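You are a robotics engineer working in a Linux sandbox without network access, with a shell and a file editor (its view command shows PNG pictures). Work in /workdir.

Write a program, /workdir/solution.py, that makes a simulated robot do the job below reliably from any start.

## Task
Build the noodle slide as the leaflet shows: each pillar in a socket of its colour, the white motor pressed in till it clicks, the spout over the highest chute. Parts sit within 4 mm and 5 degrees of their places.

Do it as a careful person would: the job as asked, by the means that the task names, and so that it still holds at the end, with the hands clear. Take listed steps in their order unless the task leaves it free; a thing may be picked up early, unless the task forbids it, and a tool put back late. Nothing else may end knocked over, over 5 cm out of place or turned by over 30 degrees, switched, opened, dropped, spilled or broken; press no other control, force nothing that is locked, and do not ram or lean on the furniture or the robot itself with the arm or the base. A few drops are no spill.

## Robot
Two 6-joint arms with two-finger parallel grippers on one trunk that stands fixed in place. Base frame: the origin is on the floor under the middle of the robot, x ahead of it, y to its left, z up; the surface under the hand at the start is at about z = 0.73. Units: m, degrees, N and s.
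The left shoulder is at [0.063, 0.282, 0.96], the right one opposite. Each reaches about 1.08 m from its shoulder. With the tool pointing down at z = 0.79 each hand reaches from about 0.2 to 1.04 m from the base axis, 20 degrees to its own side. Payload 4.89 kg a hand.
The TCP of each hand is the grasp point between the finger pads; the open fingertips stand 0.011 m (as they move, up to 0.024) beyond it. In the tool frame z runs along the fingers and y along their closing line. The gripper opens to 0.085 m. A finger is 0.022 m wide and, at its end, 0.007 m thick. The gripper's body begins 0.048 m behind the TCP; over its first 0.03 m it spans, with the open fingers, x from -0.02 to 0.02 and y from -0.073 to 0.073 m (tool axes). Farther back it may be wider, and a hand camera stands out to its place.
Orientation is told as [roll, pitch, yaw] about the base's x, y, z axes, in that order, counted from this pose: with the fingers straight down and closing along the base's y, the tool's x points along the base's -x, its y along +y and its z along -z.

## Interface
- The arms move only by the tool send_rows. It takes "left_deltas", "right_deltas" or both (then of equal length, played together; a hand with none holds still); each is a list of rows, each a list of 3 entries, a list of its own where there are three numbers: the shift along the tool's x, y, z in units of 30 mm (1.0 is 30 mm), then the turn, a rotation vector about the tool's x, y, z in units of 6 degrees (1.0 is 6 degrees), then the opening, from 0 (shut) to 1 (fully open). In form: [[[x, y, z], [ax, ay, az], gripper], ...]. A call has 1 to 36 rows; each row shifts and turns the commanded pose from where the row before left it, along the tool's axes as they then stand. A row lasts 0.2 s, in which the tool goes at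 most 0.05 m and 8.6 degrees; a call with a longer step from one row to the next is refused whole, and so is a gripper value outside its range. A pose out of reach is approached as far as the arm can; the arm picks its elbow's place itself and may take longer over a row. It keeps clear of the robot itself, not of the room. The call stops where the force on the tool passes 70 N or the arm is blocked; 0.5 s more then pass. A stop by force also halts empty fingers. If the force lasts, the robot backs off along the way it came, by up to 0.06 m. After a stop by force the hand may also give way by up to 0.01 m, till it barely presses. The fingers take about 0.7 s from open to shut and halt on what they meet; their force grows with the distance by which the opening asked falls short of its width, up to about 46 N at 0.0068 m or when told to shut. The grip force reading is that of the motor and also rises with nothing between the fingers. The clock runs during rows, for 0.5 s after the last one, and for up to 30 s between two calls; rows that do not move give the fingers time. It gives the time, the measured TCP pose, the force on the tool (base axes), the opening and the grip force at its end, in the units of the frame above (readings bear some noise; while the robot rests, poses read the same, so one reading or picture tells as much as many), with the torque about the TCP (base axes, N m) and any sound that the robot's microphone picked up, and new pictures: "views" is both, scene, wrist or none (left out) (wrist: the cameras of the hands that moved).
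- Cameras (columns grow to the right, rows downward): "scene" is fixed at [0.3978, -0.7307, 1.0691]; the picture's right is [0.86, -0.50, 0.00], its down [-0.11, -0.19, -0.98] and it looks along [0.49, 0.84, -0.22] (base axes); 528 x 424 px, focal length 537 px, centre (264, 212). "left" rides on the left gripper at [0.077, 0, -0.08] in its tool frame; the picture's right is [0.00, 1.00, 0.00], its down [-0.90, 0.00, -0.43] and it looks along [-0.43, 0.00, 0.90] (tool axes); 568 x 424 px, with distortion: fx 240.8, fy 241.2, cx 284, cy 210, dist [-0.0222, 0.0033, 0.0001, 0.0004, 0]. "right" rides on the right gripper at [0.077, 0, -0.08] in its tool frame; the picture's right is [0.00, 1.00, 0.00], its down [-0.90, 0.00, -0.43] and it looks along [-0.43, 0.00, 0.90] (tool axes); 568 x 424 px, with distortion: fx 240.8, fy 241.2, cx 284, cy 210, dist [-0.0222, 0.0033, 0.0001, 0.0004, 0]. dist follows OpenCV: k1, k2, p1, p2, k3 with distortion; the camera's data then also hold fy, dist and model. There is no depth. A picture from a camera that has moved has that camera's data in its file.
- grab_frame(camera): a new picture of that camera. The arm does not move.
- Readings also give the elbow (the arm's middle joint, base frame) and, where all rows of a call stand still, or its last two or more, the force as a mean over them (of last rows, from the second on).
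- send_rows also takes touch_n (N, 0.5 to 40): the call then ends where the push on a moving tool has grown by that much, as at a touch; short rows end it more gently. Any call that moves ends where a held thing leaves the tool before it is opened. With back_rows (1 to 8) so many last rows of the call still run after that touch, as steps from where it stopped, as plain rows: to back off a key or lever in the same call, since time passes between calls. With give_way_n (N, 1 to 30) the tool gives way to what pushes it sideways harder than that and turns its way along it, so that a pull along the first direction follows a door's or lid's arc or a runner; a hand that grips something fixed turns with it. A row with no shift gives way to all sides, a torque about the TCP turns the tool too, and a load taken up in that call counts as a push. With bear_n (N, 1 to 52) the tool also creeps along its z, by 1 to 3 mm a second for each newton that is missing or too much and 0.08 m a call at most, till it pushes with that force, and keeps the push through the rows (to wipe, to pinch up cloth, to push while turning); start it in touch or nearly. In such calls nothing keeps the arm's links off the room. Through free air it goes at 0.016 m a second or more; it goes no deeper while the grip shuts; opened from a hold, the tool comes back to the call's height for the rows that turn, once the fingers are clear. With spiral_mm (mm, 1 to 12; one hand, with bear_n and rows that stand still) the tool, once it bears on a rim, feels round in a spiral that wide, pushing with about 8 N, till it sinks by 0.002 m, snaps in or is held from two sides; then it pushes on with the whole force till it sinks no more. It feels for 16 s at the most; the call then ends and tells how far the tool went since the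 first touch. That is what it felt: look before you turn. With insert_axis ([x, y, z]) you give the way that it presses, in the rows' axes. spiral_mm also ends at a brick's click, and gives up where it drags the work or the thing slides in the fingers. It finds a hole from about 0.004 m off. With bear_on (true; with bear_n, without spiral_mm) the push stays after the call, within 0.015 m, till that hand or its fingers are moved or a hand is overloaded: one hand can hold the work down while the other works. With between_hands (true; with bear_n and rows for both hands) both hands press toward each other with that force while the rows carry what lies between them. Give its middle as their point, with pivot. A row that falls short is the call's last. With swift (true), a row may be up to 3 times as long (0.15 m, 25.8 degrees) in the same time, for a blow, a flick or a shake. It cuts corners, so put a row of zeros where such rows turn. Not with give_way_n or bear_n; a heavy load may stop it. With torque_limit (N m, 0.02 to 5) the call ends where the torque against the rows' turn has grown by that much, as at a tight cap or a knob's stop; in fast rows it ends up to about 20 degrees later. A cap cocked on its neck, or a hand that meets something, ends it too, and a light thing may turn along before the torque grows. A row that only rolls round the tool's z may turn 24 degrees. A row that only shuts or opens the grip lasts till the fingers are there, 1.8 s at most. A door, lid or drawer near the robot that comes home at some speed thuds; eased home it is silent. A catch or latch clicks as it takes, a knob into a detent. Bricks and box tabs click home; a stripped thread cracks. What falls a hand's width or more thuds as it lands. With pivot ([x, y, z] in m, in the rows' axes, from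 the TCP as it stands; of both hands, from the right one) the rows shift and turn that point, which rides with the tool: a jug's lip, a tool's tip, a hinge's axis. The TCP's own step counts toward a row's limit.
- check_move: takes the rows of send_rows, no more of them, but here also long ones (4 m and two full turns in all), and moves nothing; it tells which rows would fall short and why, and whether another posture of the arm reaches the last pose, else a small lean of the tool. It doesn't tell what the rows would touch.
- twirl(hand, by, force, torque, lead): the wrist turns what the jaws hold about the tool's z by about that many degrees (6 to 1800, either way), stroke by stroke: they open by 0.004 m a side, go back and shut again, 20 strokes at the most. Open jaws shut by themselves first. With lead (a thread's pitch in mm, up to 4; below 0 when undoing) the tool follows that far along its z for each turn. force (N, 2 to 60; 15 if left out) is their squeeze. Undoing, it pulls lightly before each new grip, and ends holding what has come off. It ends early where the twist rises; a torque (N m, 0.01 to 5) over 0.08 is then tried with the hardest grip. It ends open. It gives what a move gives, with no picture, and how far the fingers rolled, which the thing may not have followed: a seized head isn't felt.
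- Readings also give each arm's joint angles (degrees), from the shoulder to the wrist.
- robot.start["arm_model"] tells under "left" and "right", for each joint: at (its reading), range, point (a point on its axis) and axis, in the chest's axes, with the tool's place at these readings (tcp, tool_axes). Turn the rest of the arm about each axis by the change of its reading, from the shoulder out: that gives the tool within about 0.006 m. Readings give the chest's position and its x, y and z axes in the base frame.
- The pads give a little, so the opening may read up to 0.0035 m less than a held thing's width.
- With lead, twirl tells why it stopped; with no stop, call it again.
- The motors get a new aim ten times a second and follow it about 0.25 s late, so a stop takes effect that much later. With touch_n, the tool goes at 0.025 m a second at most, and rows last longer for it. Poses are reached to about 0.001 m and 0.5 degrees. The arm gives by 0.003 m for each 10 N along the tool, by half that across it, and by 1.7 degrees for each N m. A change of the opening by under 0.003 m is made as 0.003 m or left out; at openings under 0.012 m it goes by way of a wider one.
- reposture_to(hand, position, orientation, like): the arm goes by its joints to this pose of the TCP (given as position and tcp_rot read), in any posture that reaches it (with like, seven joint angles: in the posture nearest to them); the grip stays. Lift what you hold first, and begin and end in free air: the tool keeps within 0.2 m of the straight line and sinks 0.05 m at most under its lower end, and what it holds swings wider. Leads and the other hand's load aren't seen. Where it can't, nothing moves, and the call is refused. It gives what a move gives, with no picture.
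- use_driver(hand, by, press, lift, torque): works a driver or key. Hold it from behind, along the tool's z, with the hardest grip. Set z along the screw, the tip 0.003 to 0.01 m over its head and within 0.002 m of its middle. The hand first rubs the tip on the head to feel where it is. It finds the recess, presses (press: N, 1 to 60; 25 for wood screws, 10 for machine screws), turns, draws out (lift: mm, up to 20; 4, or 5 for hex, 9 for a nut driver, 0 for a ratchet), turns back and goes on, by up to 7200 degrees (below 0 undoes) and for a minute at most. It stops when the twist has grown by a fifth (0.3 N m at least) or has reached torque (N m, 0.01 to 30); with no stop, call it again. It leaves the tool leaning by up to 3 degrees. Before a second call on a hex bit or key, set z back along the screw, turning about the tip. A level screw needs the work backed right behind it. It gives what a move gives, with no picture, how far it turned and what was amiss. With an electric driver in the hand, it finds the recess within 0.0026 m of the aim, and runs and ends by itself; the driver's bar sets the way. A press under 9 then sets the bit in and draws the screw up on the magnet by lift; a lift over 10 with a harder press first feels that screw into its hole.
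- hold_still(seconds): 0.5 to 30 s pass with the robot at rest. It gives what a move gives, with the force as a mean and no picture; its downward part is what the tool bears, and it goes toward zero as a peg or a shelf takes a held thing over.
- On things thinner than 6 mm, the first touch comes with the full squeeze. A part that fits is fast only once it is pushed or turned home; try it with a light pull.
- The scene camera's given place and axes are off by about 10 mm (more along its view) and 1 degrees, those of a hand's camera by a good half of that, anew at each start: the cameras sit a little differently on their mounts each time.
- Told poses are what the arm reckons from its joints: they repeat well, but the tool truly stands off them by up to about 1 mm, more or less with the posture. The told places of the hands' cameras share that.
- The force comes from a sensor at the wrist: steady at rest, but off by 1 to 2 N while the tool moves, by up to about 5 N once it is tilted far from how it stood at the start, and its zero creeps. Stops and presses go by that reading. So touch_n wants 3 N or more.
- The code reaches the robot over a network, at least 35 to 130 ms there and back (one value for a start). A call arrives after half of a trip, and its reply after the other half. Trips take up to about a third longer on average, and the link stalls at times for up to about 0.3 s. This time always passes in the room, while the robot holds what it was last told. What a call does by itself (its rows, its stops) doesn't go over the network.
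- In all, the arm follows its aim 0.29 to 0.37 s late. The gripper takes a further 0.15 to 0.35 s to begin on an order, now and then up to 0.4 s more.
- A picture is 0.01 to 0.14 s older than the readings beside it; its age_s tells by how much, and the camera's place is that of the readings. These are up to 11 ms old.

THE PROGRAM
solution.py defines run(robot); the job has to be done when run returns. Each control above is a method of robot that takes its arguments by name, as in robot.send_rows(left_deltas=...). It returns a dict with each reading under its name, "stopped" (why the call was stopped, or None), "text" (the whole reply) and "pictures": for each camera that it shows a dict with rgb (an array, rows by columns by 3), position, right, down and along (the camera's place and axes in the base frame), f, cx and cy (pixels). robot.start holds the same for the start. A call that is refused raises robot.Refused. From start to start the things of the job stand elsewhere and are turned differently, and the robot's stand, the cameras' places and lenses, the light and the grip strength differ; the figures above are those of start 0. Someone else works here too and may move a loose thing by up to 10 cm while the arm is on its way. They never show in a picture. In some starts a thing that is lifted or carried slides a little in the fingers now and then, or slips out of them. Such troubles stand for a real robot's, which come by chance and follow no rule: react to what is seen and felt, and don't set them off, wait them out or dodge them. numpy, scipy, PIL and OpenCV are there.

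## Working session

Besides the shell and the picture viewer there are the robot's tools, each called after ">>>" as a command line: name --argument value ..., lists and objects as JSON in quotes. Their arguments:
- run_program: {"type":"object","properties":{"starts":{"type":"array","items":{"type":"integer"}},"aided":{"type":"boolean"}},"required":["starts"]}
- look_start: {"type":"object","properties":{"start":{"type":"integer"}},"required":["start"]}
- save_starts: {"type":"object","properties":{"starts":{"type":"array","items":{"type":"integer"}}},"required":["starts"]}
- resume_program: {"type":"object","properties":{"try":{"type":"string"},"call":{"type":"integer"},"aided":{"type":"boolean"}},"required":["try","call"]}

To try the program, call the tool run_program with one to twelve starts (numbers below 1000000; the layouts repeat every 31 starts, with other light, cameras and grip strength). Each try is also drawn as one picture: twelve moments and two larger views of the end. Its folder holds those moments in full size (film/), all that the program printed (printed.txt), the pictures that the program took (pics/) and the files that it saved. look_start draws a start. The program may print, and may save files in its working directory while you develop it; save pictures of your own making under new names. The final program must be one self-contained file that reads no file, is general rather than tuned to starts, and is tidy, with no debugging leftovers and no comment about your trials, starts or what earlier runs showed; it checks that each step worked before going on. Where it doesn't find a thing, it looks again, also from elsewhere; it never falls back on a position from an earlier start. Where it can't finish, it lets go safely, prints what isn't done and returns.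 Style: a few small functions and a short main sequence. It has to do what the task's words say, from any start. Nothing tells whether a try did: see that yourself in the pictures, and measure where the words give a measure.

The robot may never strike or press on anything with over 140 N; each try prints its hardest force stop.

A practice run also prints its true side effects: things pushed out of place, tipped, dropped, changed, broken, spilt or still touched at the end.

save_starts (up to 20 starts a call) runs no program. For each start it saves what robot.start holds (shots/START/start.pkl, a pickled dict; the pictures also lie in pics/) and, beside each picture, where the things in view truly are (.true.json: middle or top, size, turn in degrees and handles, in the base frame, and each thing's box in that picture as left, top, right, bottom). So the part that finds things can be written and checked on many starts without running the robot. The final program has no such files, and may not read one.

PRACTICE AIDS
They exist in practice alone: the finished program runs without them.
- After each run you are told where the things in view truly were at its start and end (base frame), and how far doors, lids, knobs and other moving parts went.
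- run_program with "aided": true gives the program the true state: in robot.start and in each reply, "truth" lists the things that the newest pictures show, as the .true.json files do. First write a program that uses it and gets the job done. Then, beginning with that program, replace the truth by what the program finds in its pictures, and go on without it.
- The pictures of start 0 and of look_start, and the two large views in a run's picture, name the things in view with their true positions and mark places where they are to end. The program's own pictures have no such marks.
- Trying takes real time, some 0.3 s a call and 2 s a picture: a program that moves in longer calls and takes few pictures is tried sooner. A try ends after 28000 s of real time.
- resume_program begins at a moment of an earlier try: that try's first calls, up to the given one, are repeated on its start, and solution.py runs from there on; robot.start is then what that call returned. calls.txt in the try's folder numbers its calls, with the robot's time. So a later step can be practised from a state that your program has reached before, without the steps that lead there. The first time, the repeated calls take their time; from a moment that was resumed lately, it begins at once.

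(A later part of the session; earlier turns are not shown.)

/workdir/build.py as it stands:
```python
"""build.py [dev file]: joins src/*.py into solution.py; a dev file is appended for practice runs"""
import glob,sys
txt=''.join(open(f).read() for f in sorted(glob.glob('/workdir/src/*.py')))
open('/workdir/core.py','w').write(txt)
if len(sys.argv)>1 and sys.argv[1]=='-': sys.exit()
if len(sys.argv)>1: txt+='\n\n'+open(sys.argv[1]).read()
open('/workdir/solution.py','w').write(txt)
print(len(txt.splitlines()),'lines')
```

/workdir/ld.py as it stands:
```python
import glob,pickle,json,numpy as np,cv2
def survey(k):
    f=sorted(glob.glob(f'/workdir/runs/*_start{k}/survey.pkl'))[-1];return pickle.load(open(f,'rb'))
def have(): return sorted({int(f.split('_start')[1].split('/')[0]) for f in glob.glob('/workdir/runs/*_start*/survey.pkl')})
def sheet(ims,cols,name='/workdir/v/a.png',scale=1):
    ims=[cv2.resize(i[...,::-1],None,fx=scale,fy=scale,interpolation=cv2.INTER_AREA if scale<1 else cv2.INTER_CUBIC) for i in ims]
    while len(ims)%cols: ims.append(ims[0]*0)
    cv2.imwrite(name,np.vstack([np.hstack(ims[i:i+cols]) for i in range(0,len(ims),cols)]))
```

```bash
cd /workdir && cat d_run.py d_drop.py mock.py t53.py mc.sh pl.sh t50.py; cat mc.txt | head -70
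```

```text
import pickle,time,resource,sys
np.set_printoptions(precision=1,suppress=True,linewidth=200)
class Enough(Exception): pass
G=globals();LOG=[];STATE={};CALLS=[0]
def wrap(owner,name):
    def deco(f):
        old=getattr(owner,name) if owner else G[name]
        new=lambda *a,**k:f(old,*a,**k)
        setattr(owner,name,new) if owner else G.__setitem__(name,new)
    return deco
def say(*a): print(*a,end=' ',flush=True)
def snap(site):
    return dict(things=[(t.local,None if t.carrier is None else getattr(t.carrier,'side','tub')) for t in site.things],area=site.area and tuple(site.area),
      hands=[dict(mount=h.mount,pose=h.pose,width=h.width,opening=h.opening,span=h.span,slack=h.slack,tints=[np.median(np.vstack(h.tints[:9]),0)[None]]*9 if h.tints else []) for h in site.hands])
TOLD=set()
def compare(truth,held=False):
    site=STATE['site']
    if site.area is None: return
    for t in truth:
        kind=next((k for k in('tub','chute','riser','basket','red','yellow','white','blue','black','motor','spout','dish') if k in t['name']),None)
        c=np.array(t['centre']);D=[(length(x.centre-c),x) for x in site.kit.get(kind,[]) if x.pose is not None]
        d,x=min(D,key=lambda q:q[0]) if D else (1,None)
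        key=(kind,*(c*100).round())
        if d>(.003 if held else .005) and key not in TOLD and held==(x is not None and x.carrier in site.hands): TOLD.add(key);say(f"\n  TRUTH#{CALLS[0]} {kind}",c*1e3,f"tilt{t['tilt']} off",'-' if x is None else (x.centre-c)*1e3)
@wrap(Hand,'picture')
def _(old,h):
    r=h.robot.grab_frame(camera=h.side);p=r['pictures'][h.side];CALLS[0]+=1;v=View(p,h);v.n=CALLS[0];compare(r.get('truth') or [])
    LOG.append(dict(n=v.n,truth=r.get('truth'),side=h.side,fn=sys._getframe(2).f_code.co_name,part=STATE.get('part'),**snap(STATE['site'])));return v
@wrap(Hand,'read')
def _(old,h,r):
    old(h,r)
    if r is h.robot.start: return
    CALLS[0]+=1;STATE['t']=r['time_s']
    if r['time_s']>2200 or STATE.get('bad',0)>6: raise Enough
    if r['stopped'] and 'as was asked' not in r['stopped']: say(f"\n  !#{CALLS[0]}",r['stopped'][:150],'F',h.force,'w',round(h.width*1e3,1))
    if 'heard' in r['text']: say(f"<#{CALLS[0]}",r['text'][r['text'].index('heard'):].split('\n')[0][:60],'>')
@wrap(None,'settle')
def _(old,t,V,*a):
    p=t.pose;m=old(t,V,*a);fn=sys._getframe(2).f_code.co_name
    if fn in('sight','check_seated'): say(f"{fn[-3:]}#{V[-1].n}:{m*100:.0f}/{length(carried(p,t.middle)-t.centre)[0]*1e3:.1f}/{length(turn_between(p,t.pose)):.0f}d")
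    if fn=='check_bases': say(f"tub:{m*100:.0f}/{length((t.pose-p)[:3,3])*1e3:.1f}")
    return m
@wrap(None,'fit')
def _(old,t,V,*a,**k):
    p=t.pose;m=old(t,V,*a,**k);fn=sys._getframe(2).f_code.co_name
    if fn=='check_bases' and m>0: say(f"{t.name[:3]}:{m*100:.0f}/{length((t.pose-p)[:3,3])*1e3:.1f}")
    return m
@wrap(None,'check_hold')
def _(old,site,h,v,**k):
    t=h.held;p=t.local;old(site,h,v,**k);d=t.local@np.linalg.inv(p);a=turn_between(np.eye(4),d)[1]
    say(f"{'SLID' if length(d[:3,3])>.003 or abs(a)>2 else 'hold'}#{v.n}:{merit(t,[v],site.solids(t))*100:.0f}/{length(d[:3,3])*1e3:.1f}/{a:.1f}d");compare(LOG[-1]['truth'] or [],True)
@wrap(Hand,'feel')
def _(old,h,g,f,s):
    r=old(h,g,f,s);say(f"f{f}:{r*1e3:.1f}");return r
@wrap(Hand,'bear_down')
def _(old,h,f,*a,**k):
    p=h.pose;old(h,f,*a,**k);say(f"bear{f}",(h.pose-p)[:3,3]*1e3,'F',h.force)
@wrap(Seat,'miss')
def _(old,s,p):
    r=old(s,p);say('miss%.1f/%.1f'%r);return r
@wrap(None,'take')
def _(old,site,m):
    part=m.part
    STATE['part']=site.things.index(part);STATE.setdefault('marks',{})[CALLS[0]]=snap(site)
    say(f"\n#{CALLS[0]} {STATE['t']:.0f}s {part.name} {m.hand.side[0]}{angle((part.pose@m.grip)[:3,2],-UP):.0f}/{angle(m.tool[:3,2],-UP):.0f}",part.centre*1e3,'' if m.target.final else 'STATION');old(site,m);say('w%.1f'%(m.hand.width*1e3))
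@wrap(None,'put')
def _(old,site,m): say('\n    put');old(site,m)
@wrap(Site,'find')
def _(old,site,t):
    t0=time.process_time();STATE['marks'][CALLS[0]]=snap(site);old(site,t);TOLD.clear();STATE['marks'][CALLS[0]]=snap(site)
    say(f"\n  FIND#{CALLS[0]} {t.name}",t.pose is not None and (t.centre*1e3,round(angle(t.pose[:3,2],UP)),round(t.merit,2)),'cpu',round(time.process_time()-t0))
@wrap(Site,'get_acquainted')
def _(old,site,start):
    STATE['site']=site;old(site,start)
    pickle.dump([(t.name,t.pose) for t in site.things],open('lay.pkl','wb'))
    say(*[f"{t.name[:3]}{int(getattr(t,'merit',0)*100) if t.pose is not None else '--'}" for t in site.things])
_run=run
import builtins
def print(*a,**k):
    if 'end' in k: builtins.print(*a,**k,file=STATE['f'])
    else: STATE['bad']=STATE.get('bad',0)+1;builtins.print('\n  ***',*a,file=STATE['f'],flush=True);builtins.print(f"#{CALLS[0]}",*a)
def run(robot):
    STATE['f']=open('log.txt','w');t0=time.time()
    try: _run(robot)
    except Enough: print('enough')
    finally:
        pickle.dump(dict(log=LOG,marks=STATE.get('marks'),start={k:v for k,v in robot.start.items() if k!='pictures'}),open('log.pkl','wb'))
        print('cpu',round(time.process_time()),'real',round(time.time()-t0),'MB',resource.getrusage(0).ru_maxrss//1024)

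# ---- dev: stand-in for slips, the fingers open on the way
@wrap(None,'put')
def _(old,site,m):
    part=m.hand.held;rng=STATE.setdefault('rng',np.random.default_rng(int(site.tub.pose[0,3]*1e5)))
    if m.target.final and part not in STATE.setdefault('seen',[]):
        STATE['seen'].append(part)
        if rng.random()<DROP_P.get(part.name.split()[-1],0):
            hand=m.hand;poses=route(hand.arm,hand.pose,shifted(m.tool,(part.depth+LIFT)*UP),hand.hull(),site.obstacles(hand),site.dice) if length(site.hands[hand is site.hands[0]].pose[:3,3]-site.hands[hand is site.hands[0]].home[:3,3])<.02 else None
            if poses:
                k=0 if rng.random()<.6 else int(rng.integers(1,max(min(len(poses)-4,18),2)));P=np.array([hand.pose,*poses[:k+4]])
                sh=np.einsum("ni,nij->nj",np.diff(P[:,:3,3],axis=0),P[:-1,:3,:3])/.03;tu=turn_between(P[:-1],P[1:])/6
                hand.read(hand.robot.send_rows(**{hand.side+'_deltas':[[a,b,0 if i<k else min((hand.span+.012)/.085,1)] for i,(a,b) in enumerate(zip(sh.tolist(),tu.tolist()))]}))
                hand.set_fingers(0);say(f"\n  DROP#{CALLS[0]} {part.name} row {k}/{len(poses)} at",part.centre*1e3);STATE['bad']=STATE.get('bad',0)-2
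                raise Trouble('dropped')
    old(site,m)
DROP_P=dict(basket=.5,motor=.5,pillar=.3,chute=.4,riser=.4,spout=.5,dish=.6)
"""kinematic stand-in for planning tests"""
from core import *
import pickle,time,sys
np.set_printoptions(precision=2,suppress=True,linewidth=170)
class Mock:
    class Refused(Exception): pass
    def __init__(s,k): s.start=pickle.load(open(f'/workdir/shots/{k}/start.pkl','rb'))
def setup(k,things):
    site=Site(Mock(k));pool={}
    for n,p in things: pool.setdefault(n,[]).append(p)
    for t in site.things: t.pose=pool[t.name].pop(0)
    site.mark_area()
    return site
def bring(site,part,seat,depth=0):
    o='';P=part
    for n in range(14):
        M=choose(site,P,seat);part=M.part
        hand=M.hand;a=part.pose@M.grip;tilt=lambda T:round(angle(T[:3,2],-UP));target=M.target
        o+=('' if part is P else '{'+part.name[:3])+('~' if M.slack<.01 else '')+('WALL' if M.width<.01 else '')+f'{hand.side[0]}{tilt(a)}/{tilt(M.tool)}'+('' if target.final else '>'+(target.bases[0].name[:7] if target.bases else 'table')+'>')
        hand.pose=shifted(a,(part.depth+LIFT)*UP);part.pose=hand.pose@np.linalg.inv(M.grip);hand.held=part;part.ride(hand);hand.width=M.width
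        try: route(hand.arm,hand.pose,shifted(M.tool,(part.depth+LIFT)*UP),hand.hull(),site.obstacles(hand),site.dice)
        except Trouble: o+='[NOWAY]'
        hand.held=None;part.ride(None);part.pose=M.tool@np.linalg.inv(M.grip)
        if target is seat: return o
    raise Trouble
def dry(site,verbose=False):
    out=[]
    for part,seat in leaflet_steps(site):
        t0=time.time()
        try: o=bring(site,part,seat)
        except Trouble: o='FAIL';part.pose=seat.pose
        part.ride(site.tub);dt=time.time()-t0
        out.append(part.name[:3]+':'+o+(f'({dt:.0f}s)' if dt>10 else ''))
    return out
"""Monte Carlo of fallen poses: t53.py first last [kinds]"""
from mock import *
import glob,core
LAY={}
for f in sorted(glob.glob('runs/0[12]*/lay.pkl')):
    k=int(f.split('start')[1].split('/')[0])%31;L=pickle.load(open(f,'rb'))
    if all(p is not None for _,p in L): LAY[k]=L
KS=sorted(LAY)
def scene(seed,kinds=None):
    r=np.random.default_rng(seed);k=KS[r.integers(len(KS))];site=setup(0,[(n,p.copy()) for n,p in LAY[k]]);steps=leaflet_steps(site)
    while True:
        i=r.integers(19)
        if not kinds or any(x in steps[i][0].name for x in kinds): break
    for g in site.kit.values():
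        for t,p in zip(g,sorted([t.pose for t in g],key=lambda p:-p[0,3])): t.pose=p
    for p,seat in steps[:i]: p.pose=seat.pose;p.seat=seat;p.ride(site.tub)
    part,seat=steps[i];a,b=part.centre,seat.pose[:3,3];n=part.name;oth=site.solids(part)
    P=np.vstack([part.points,part.hull[:,:3]]+[x[:,0] for x in part.swatches.values()]+[carried(s.pose,np.vstack([np.clip(s.radius*RING[::2],s.low,s.high)*(1,1,0)+z*UP for z in np.arange(s.low[2],s.high[2],.004)])) for s in part.shape if s.role=='body' and s.radius<FAR and s.high[2]>s.low[2]])
    for _ in range(300):
        if n=='chute': rest=frame(turn=(r.choice([-72,72]),0,0))
        elif n=='spout': rest=part.parks[r.integers(2)]
        elif n=='dish': rest=part.rests[0]
        elif n=='basket': rest=[np.eye(4),lying(0,84),lying(0,180)][r.choice(3,p=[.55,.3,.15])]
        elif n=='motor': rest=[np.eye(4),lying(0),lying(0,180)][r.choice(3,p=[.3,.6,.1])]
        else: rest=lying(0)
        pose=frame(turn=r.uniform(0,360)*UP)@rest;c=a+r.uniform(0,1)*(b-a)+r.normal(0,.05,3);c[2]=.9
        pose=shifted(pose,c-carried(pose,part.middle)[0])
        if not (site.area.low[:2]-.01<c[:2]).all(): continue
        for _ in range(60):
            d=distance(carried(pose,P),oth).min()
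            if d<.0004: break
            pose=shifted(pose,-(d-.0002)*UP)
        Q=carried(pose,P);low=Q[:,2].min()-TABLE_Z
        if low>.045: continue
        touch=Q[distance(Q,oth)<.0025][:,:2];cc=carried(pose,part.middle)[0,:2]
        if low>.002 and not all(((touch-cc)@u[:2]).max()>-.006 for u in RING[::4]): continue
        if part.round and abs(pose[2,2])<.2 and r.random()<.5:
            way=pose[:3,1]*r.choice([-1,1])
            for _ in range(int(r.uniform(0,60))):
                if distance(carried(shifted(pose,.002*way+.001*UP),P),oth).min()<.0005: break
                nxt=shifted(pose,.002*way)
                if distance(carried(nxt,P),oth).min()>.001 or carried(nxt,part.middle)[0,0]<site.area.low[0]: break
                pose=nxt
        break
    part.pose=pose;loc=carried(np.linalg.inv(site.tub.pose),part.centre)[0]
    return site,part,seat,f"{seed} L{k} s{i} {n.split()[0]} {'tub' if (abs(loc[:2])<(.158,.138)).all() else 'open'} z{low*1e3:.0f} t{angle(pose[:3,2],UP):.0f} {(part.centre[:2]*1e3).round()}"
def trial(seed,kinds=None):
    site,part,seat,d=scene(seed,kinds);t0=time.time()
    try: o=bring(site,part,seat)
    except Trouble as e: o='FAIL'
    print(d,o,f'{time.time()-t0:.0f}s',flush=True)
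if __name__=='__main__':
    a=sys.argv[1:]
    for seed in (range(int(a[0]),int(a[1]),int(a[2])) if a[0]!='-' else map(int,a[1:])): trial(seed)
export OMP_NUM_THREADS=1 OPENBLAS_NUM_THREADS=1; python build.py -
(python t53.py $1 $2 2 > o1.txt 2>&1 & python t53.py $(($1+1)) $2 2 > o2.txt 2>&1; wait); sort -n o1.txt o2.txt > mc.txt; echo fails $(grep -c FAIL mc.txt) of $(wc -l < mc.txt)
export OMP_NUM_THREADS=1 OPENBLAS_NUM_THREADS=1; python build.py -
(python t16.py 0 1 2 3 4 5 6 7 8 > o1.txt 2>&1 & python t16.py 9 10 12 13 17 19 23 29 30 > o2.txt 2>&1; wait); cat o1.txt o2.txt
"""cases of fallen parts from logged runs"""
from rp import *
CASES=[('020_start26',232,'red'),('020_start27',471,'blue'),('020_start34',400,'white'),('020_start36',254,'motor'),('020_start38',356,'yellow'),('020_start40',158,'motor')]
def case(run,n,kind):
    R=Run(run);R.restore(R.marks[n]);s=R.site
    part=max((t for t in s.kit[kind] if t.carrier is None),key=lambda t:angle(t.pose[:3,2],UP))
    steps=leaflet_steps(s)
    for p,seat in steps:
        if p.carrier is s.tub: p.seat=seat
    p,seat=next((p,q) for p,q in steps if p.carrier is None)
    return R,s,part,p,seat
if __name__=='__main__':
    ims=[]
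    for c in CASES:
        R=Run(c[0]);ns=[n for n in sorted(R.log) if n<=c[1]][-36:];V=[R.view(n) for n in ns]
        R2,s,part,p,seat=case(*c)
        for v in facing(V,part,s.solids(part),2): ims.append(zoom(v,part.centre,.13*240/length(v.camera[:3,3]-part.centre),330,[(pts(v,part,s),(255,0,0))]))
        print(c,part.centre,part.pose[:3,2],part.pose[:3,1])
        for nm,sol in(('table',[TABLE]),('fixed',s.solids(part,*s.loose())),('all',s.solids(part))):
            print('   ',nm,[np.isfinite(options(s,part,part.pose,part.grips,sl,sol)[0]).sum((1,2)) for sl in SLACKS])
    sheet(ims,4)
0 L27 s12 blue open z29 t90 [908. -17.] FAIL 18s
1 L16 s9 white open z0 t90 [865. -71.] l25/65 2s
2 L27 s4 chute tub z32 t72 [827. 112.] l0/0 1s
3 L26 s1 motor tub z19 t90 [857.  85.] l41/60>table>l7/7 3s
4 L24 s17 black open z29 t90 [ 741. -239.] l25/65 3s
5 L22 s15 riser open z29 t90 [674. -60.] l54/38 3s
6 L15 s10 chute open z20 t72 [706. 370.] l44/33 1s
7 L29 s11 blue tub z36 t90 [ 829. -128.] r30/30 2s
8 L24 s6 yellow open z29 t90 [ 582. -330.] r25/65 2s
9 L15 s16 spout open z29 t90 [ 610. -252.] r42/50 1s
10 L25 s18 dish open z29 t41 [ 721. -217.] r3/38 1s
11 L5 s2 red open z0 t90 [998. -60.] l45/45 1s
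12 L20 s4 chute open z32 t72 [883. 220.] WALLl42/30 1s
13 L28 s16 spout open z29 t90 [ 803. -179.] r50/40>black p>l45/45 8s
14 L5 s15 riser tub z29 t90 [882.  24.] FAIL 3s
15 L29 s13 chute open z0 t72 [595.  71.] WALLl57/16 3s
16 L18 s10 chute open z21 t72 [698. 425.] WALLl42/30 1s
17 L24 s16 spout open z29 t90 [ 585. -277.] l50/40>black p>r15/15 10s
18 L28 s7 chute tub z33 t72 [780. 306.] l0/0 1s
19 L20 s7 chute tub z33 t72 [776. 176.] l0/0 1s
20 L28 s5 yellow open z29 t90 [ 772. -248.] l25/65 1s
21 L11 s14 riser open z29 t90 [ 720. -167.] l22/22 3s
22 L25 s6 yellow open z29 t90 [ 650. -202.] r25/65 1s
23 L0 s13 chute open z22 t72 [702. 362.] l62/10 1s
24 L14 s6 yellow open z29 t90 [ 671. -152.] r25/65 1s
25 L18 s3 red tub z36 t90 [538.  26.] l64/30 1s
26 L27 s9 white open z0 t90 [1075.    1.] FAIL 5s
27 L0 s13 chute open z22 t72 [817. 430.] WALLl57/16 1s
28 L21 s16 spout open z0 t90 [ 529. -437.] r40/50 0s
29 L29 s0 basket open z0 t0 [679. 217.] l0/0 1s
30 L2 s4 chute open z0 t72 [881. 379.] l0/0 1s
31 L19 s17 black open z29 t90 [ 846. -148.] r25/65 3s
32 L28 s3 red tub z36 t90 [743.   2.] l61/30 1s
33 L28 s8 white open z29 t90 [773. -56.] l15/15 1s
34 L1 s0 basket tub z35 t84 [744. 104.] l24/60 1s
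35 L2 s6 yellow tub z12 t90 [784.  91.] FAIL 15s
36 L14 s3 red tub z32 t90 [774. 117.] l47/45 1s
37 L5 s13 chute open z0 t72 [650. 354.] WALLl42/30 1s
38 L7 s9 white open z36 t90 [ 808. -233.] r29/65>table>r0/0 9s
39 L30 s9 white open z29 t90 [ 809. -307.] r25/65 1s
40 L19 s13 chute open z20 t72 [684. 400.] l63/18 0s
41 L21 s18 dish open z0 t41 [ 678. -462.] r34/7 0s
42 L2 s14 riser open z29 t90 [845. -24.] l25/65 3s
43 L18 s12 blue open z29 t90 [ 788. -117.] r63/65 3s
44 L22 s2 red open z0 t90 [955.  47.] l45/45 1s
45 L29 s10 chute open z20 t72 [704. 277.] l15/15 1s
46 L18 s17 black open z29 t90 [ 805. -154.] r25/65>pillar >r0/0 8s
47 L2 s14 riser open z29 t90 [ 815. -131.] l30/30 3s
48 L5 s7 chute tub z29 t72 [792. -29.] l0/0 1s
49 L1 s6 yellow open z0 t90 [ 562. -215.] l25/65 1s
50 L25 s14 riser open z29 t90 [ 695. -243.] r22/22 1s
51 L14 s17 black open z0 t90 [ 945. -191.] r0/90>pillar >r0/0 6s
52 L30 s11 blue open z29 t90 [ 872. -404.] r60/60 2s
53 L25 s0 basket open z36 t84 [537.  -5.] l48/38 1s
54 L11 s4 chute tub z32 t72 [732. 139.] l15/15 1s
55 L30 s15 riser open z29 t90 [ 942. -390.] FAIL 11s
56 L12 s13 chute open z20 t72 [766. 453.] l62/10>chute r>l30/30 2s
57 L1 s12 blue tub z36 t90 [745. -66.] r38/65>pillar >r0/0 7s
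58 L18 s5 yellow open z29 t90 [ 528. -153.] r15/15 1s
59 L25 s11 blue open z29 t90 [ 839. -392.] r29/65 3s
```

```bash
cd /workdir && python build.py - && cat rp.py && time python t50.py
```

```text
"""replay: site state and view at a picture of a logged run"""
from core import *
import pickle,json,glob,sys,time
from ld import sheet
from t10 import overlay
np.set_printoptions(precision=2,suppress=True,linewidth=190)
class Rob:
    class Refused(Exception): pass
class Run:
    def __init__(s,name):
        s.dir=glob.glob(f'/workdir/runs/{name}')[0];D=pickle.load(open(s.dir+'/log.pkl','rb'));s.log={e['n']:e for e in D['log']};s.start=D['start'];s.marks=D['marks']
        s.files=sorted(glob.glob(s.dir+'/pics/*.png'),key=lambda f:int(f.split('/')[-1].split('_')[0]));r=Rob();r.start=s.start;s.site=Site(r)
    def restore(s,e):
        site=s.site;site.area=Solid(*e['area']) if isinstance(e['area'],tuple) else None
        for h,d in zip(site.hands,e['hands']): h.__dict__.update({k:v for k,v in d.items()});h.tints=list(d['tints']);h.held=None
        for t,(loc,c) in zip(site.things,e['things']):
            t.local=loc;t.carrier=None if c is None else site.tub if c=='tub' else site.hands[c=='left']
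            if c in('left','right'): t.carrier.held=t
    def view(s,n):
        e=s.log[n];s.restore(e);f=s.files[sorted(s.log).index(n)-len(s.log)][:-4];assert f.endswith(e['side'])
        p=json.load(open(f+'.json'));p['rgb']=cv2.imread(f+'.png')[...,::-1].copy()
        s.hand=s.site.hands[e['side']=='left'];s.part=None if e['part'] is None else s.site.things[e['part']]
        return View(p,s.hand)
def zoom(v,point,half,n=300,marks=()):
    c=v.project(point)[0];k=n/2/half;A=np.array([[k,0,n/2-k*c[0]],[0,k,n/2-k*c[1]]])
    im=cv2.warpAffine(np.clip(v.rgb*(105./np.median(v.rgb[v.open>0])),0,255).astype(np.uint8),A,(n,n),flags=cv2.INTER_CUBIC)
    for P,col in marks:
        for q in v.project(P)[0]*k+A[:,2]: cv2.circle(im,(int(q[0]*8),int(q[1]*8)),8,col,-1,cv2.LINE_AA,3)
    return im
def pts(v,t,site): return carried(t.pose,v.edges(t,site.solids())[0])
('020_start26', 232, 'red') [ 1.02 -0.09  0.74] [ 0.02  1.   -0.04] [-1.    0.02  0.  ]
    table [array([0, 0]), array([0, 0])]
    fixed [array([0, 0]), array([0, 0])]
    all [array([0, 0]), array([0, 0])]
('020_start27', 471, 'blue') [ 1.26 -0.22  0.74] [0.31 0.95 0.  ] [-0.95  0.3   0.03]
    table [array([0, 0]), array([0, 0])]
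    fixed [array([0, 0]), array([0, 0])]
    all [array([0, 0]), array([0, 0])]
('020_start34', 400, 'white') [ 0.89 -0.39  0.76] [ 0.96  0.05 -0.27] [-0.05  1.   -0.  ]
    table [array([89,  0]), array([95,  0])]
    fixed [array([40,  0]), array([49,  0])]
    all [array([3, 0]), array([3, 0])]
('020_start36', 254, 'motor') [0.86 0.19 0.77] [-0.92 -0.19  0.34] [ 0.2  -0.98 -0.  ]
    table [array([202, 274]), array([208, 299])]
    fixed [array([0, 0]), array([0, 0])]
    all [array([0, 0]), array([0, 0])]
('020_start38', 356, 'yellow') [ 0.65 -0.13  0.75] [-0.4  -0.92  0.  ] [ 0.92 -0.4  -0.  ]
    table [array([184, 104]), array([239, 135])]
    fixed [array([1, 1]), array([1, 1])]
    all [array([1, 1]), array([1, 1])]
('020_start40', 158, 'motor') [0.59 0.42 0.75] [ 0.42 -0.91 -0.  ] [ 0.91  0.42 -0.01]
    table [array([24, 60]), array([24, 60])]
    fixed [array([0, 0]), array([0, 0])]
    all [array([0, 0]), array([0, 0])]
real	0m27.735s
user	0m28.507s
sys	0m0.706s
```

```bash
cd /workdir && cat ld.py | head -30; ls -t *.png | head -3
```

```text
import glob,pickle,json,numpy as np,cv2
def survey(k):
    f=sorted(glob.glob(f'/workdir/runs/*_start{k}/survey.pkl'))[-1];return pickle.load(open(f,'rb'))
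def have(): return sorted({int(f.split('_start')[1].split('/')[0]) for f in glob.glob('/workdir/runs/*_start*/survey.pkl')})
def sheet(ims,cols,name='/workdir/v/a.png',scale=1):
    ims=[cv2.resize(i[...,::-1],None,fx=scale,fy=scale,interpolation=cv2.INTER_AREA if scale<1 else cv2.INTER_CUBIC) for i in ims]
    while len(ims)%cols: ims.append(ims[0]*0)
    cv2.imwrite(name,np.vstack([np.hstack(ims[i:i+cols]) for i in range(0,len(ims),cols)]))ls: cannot access '*.png': No such file or directory
```

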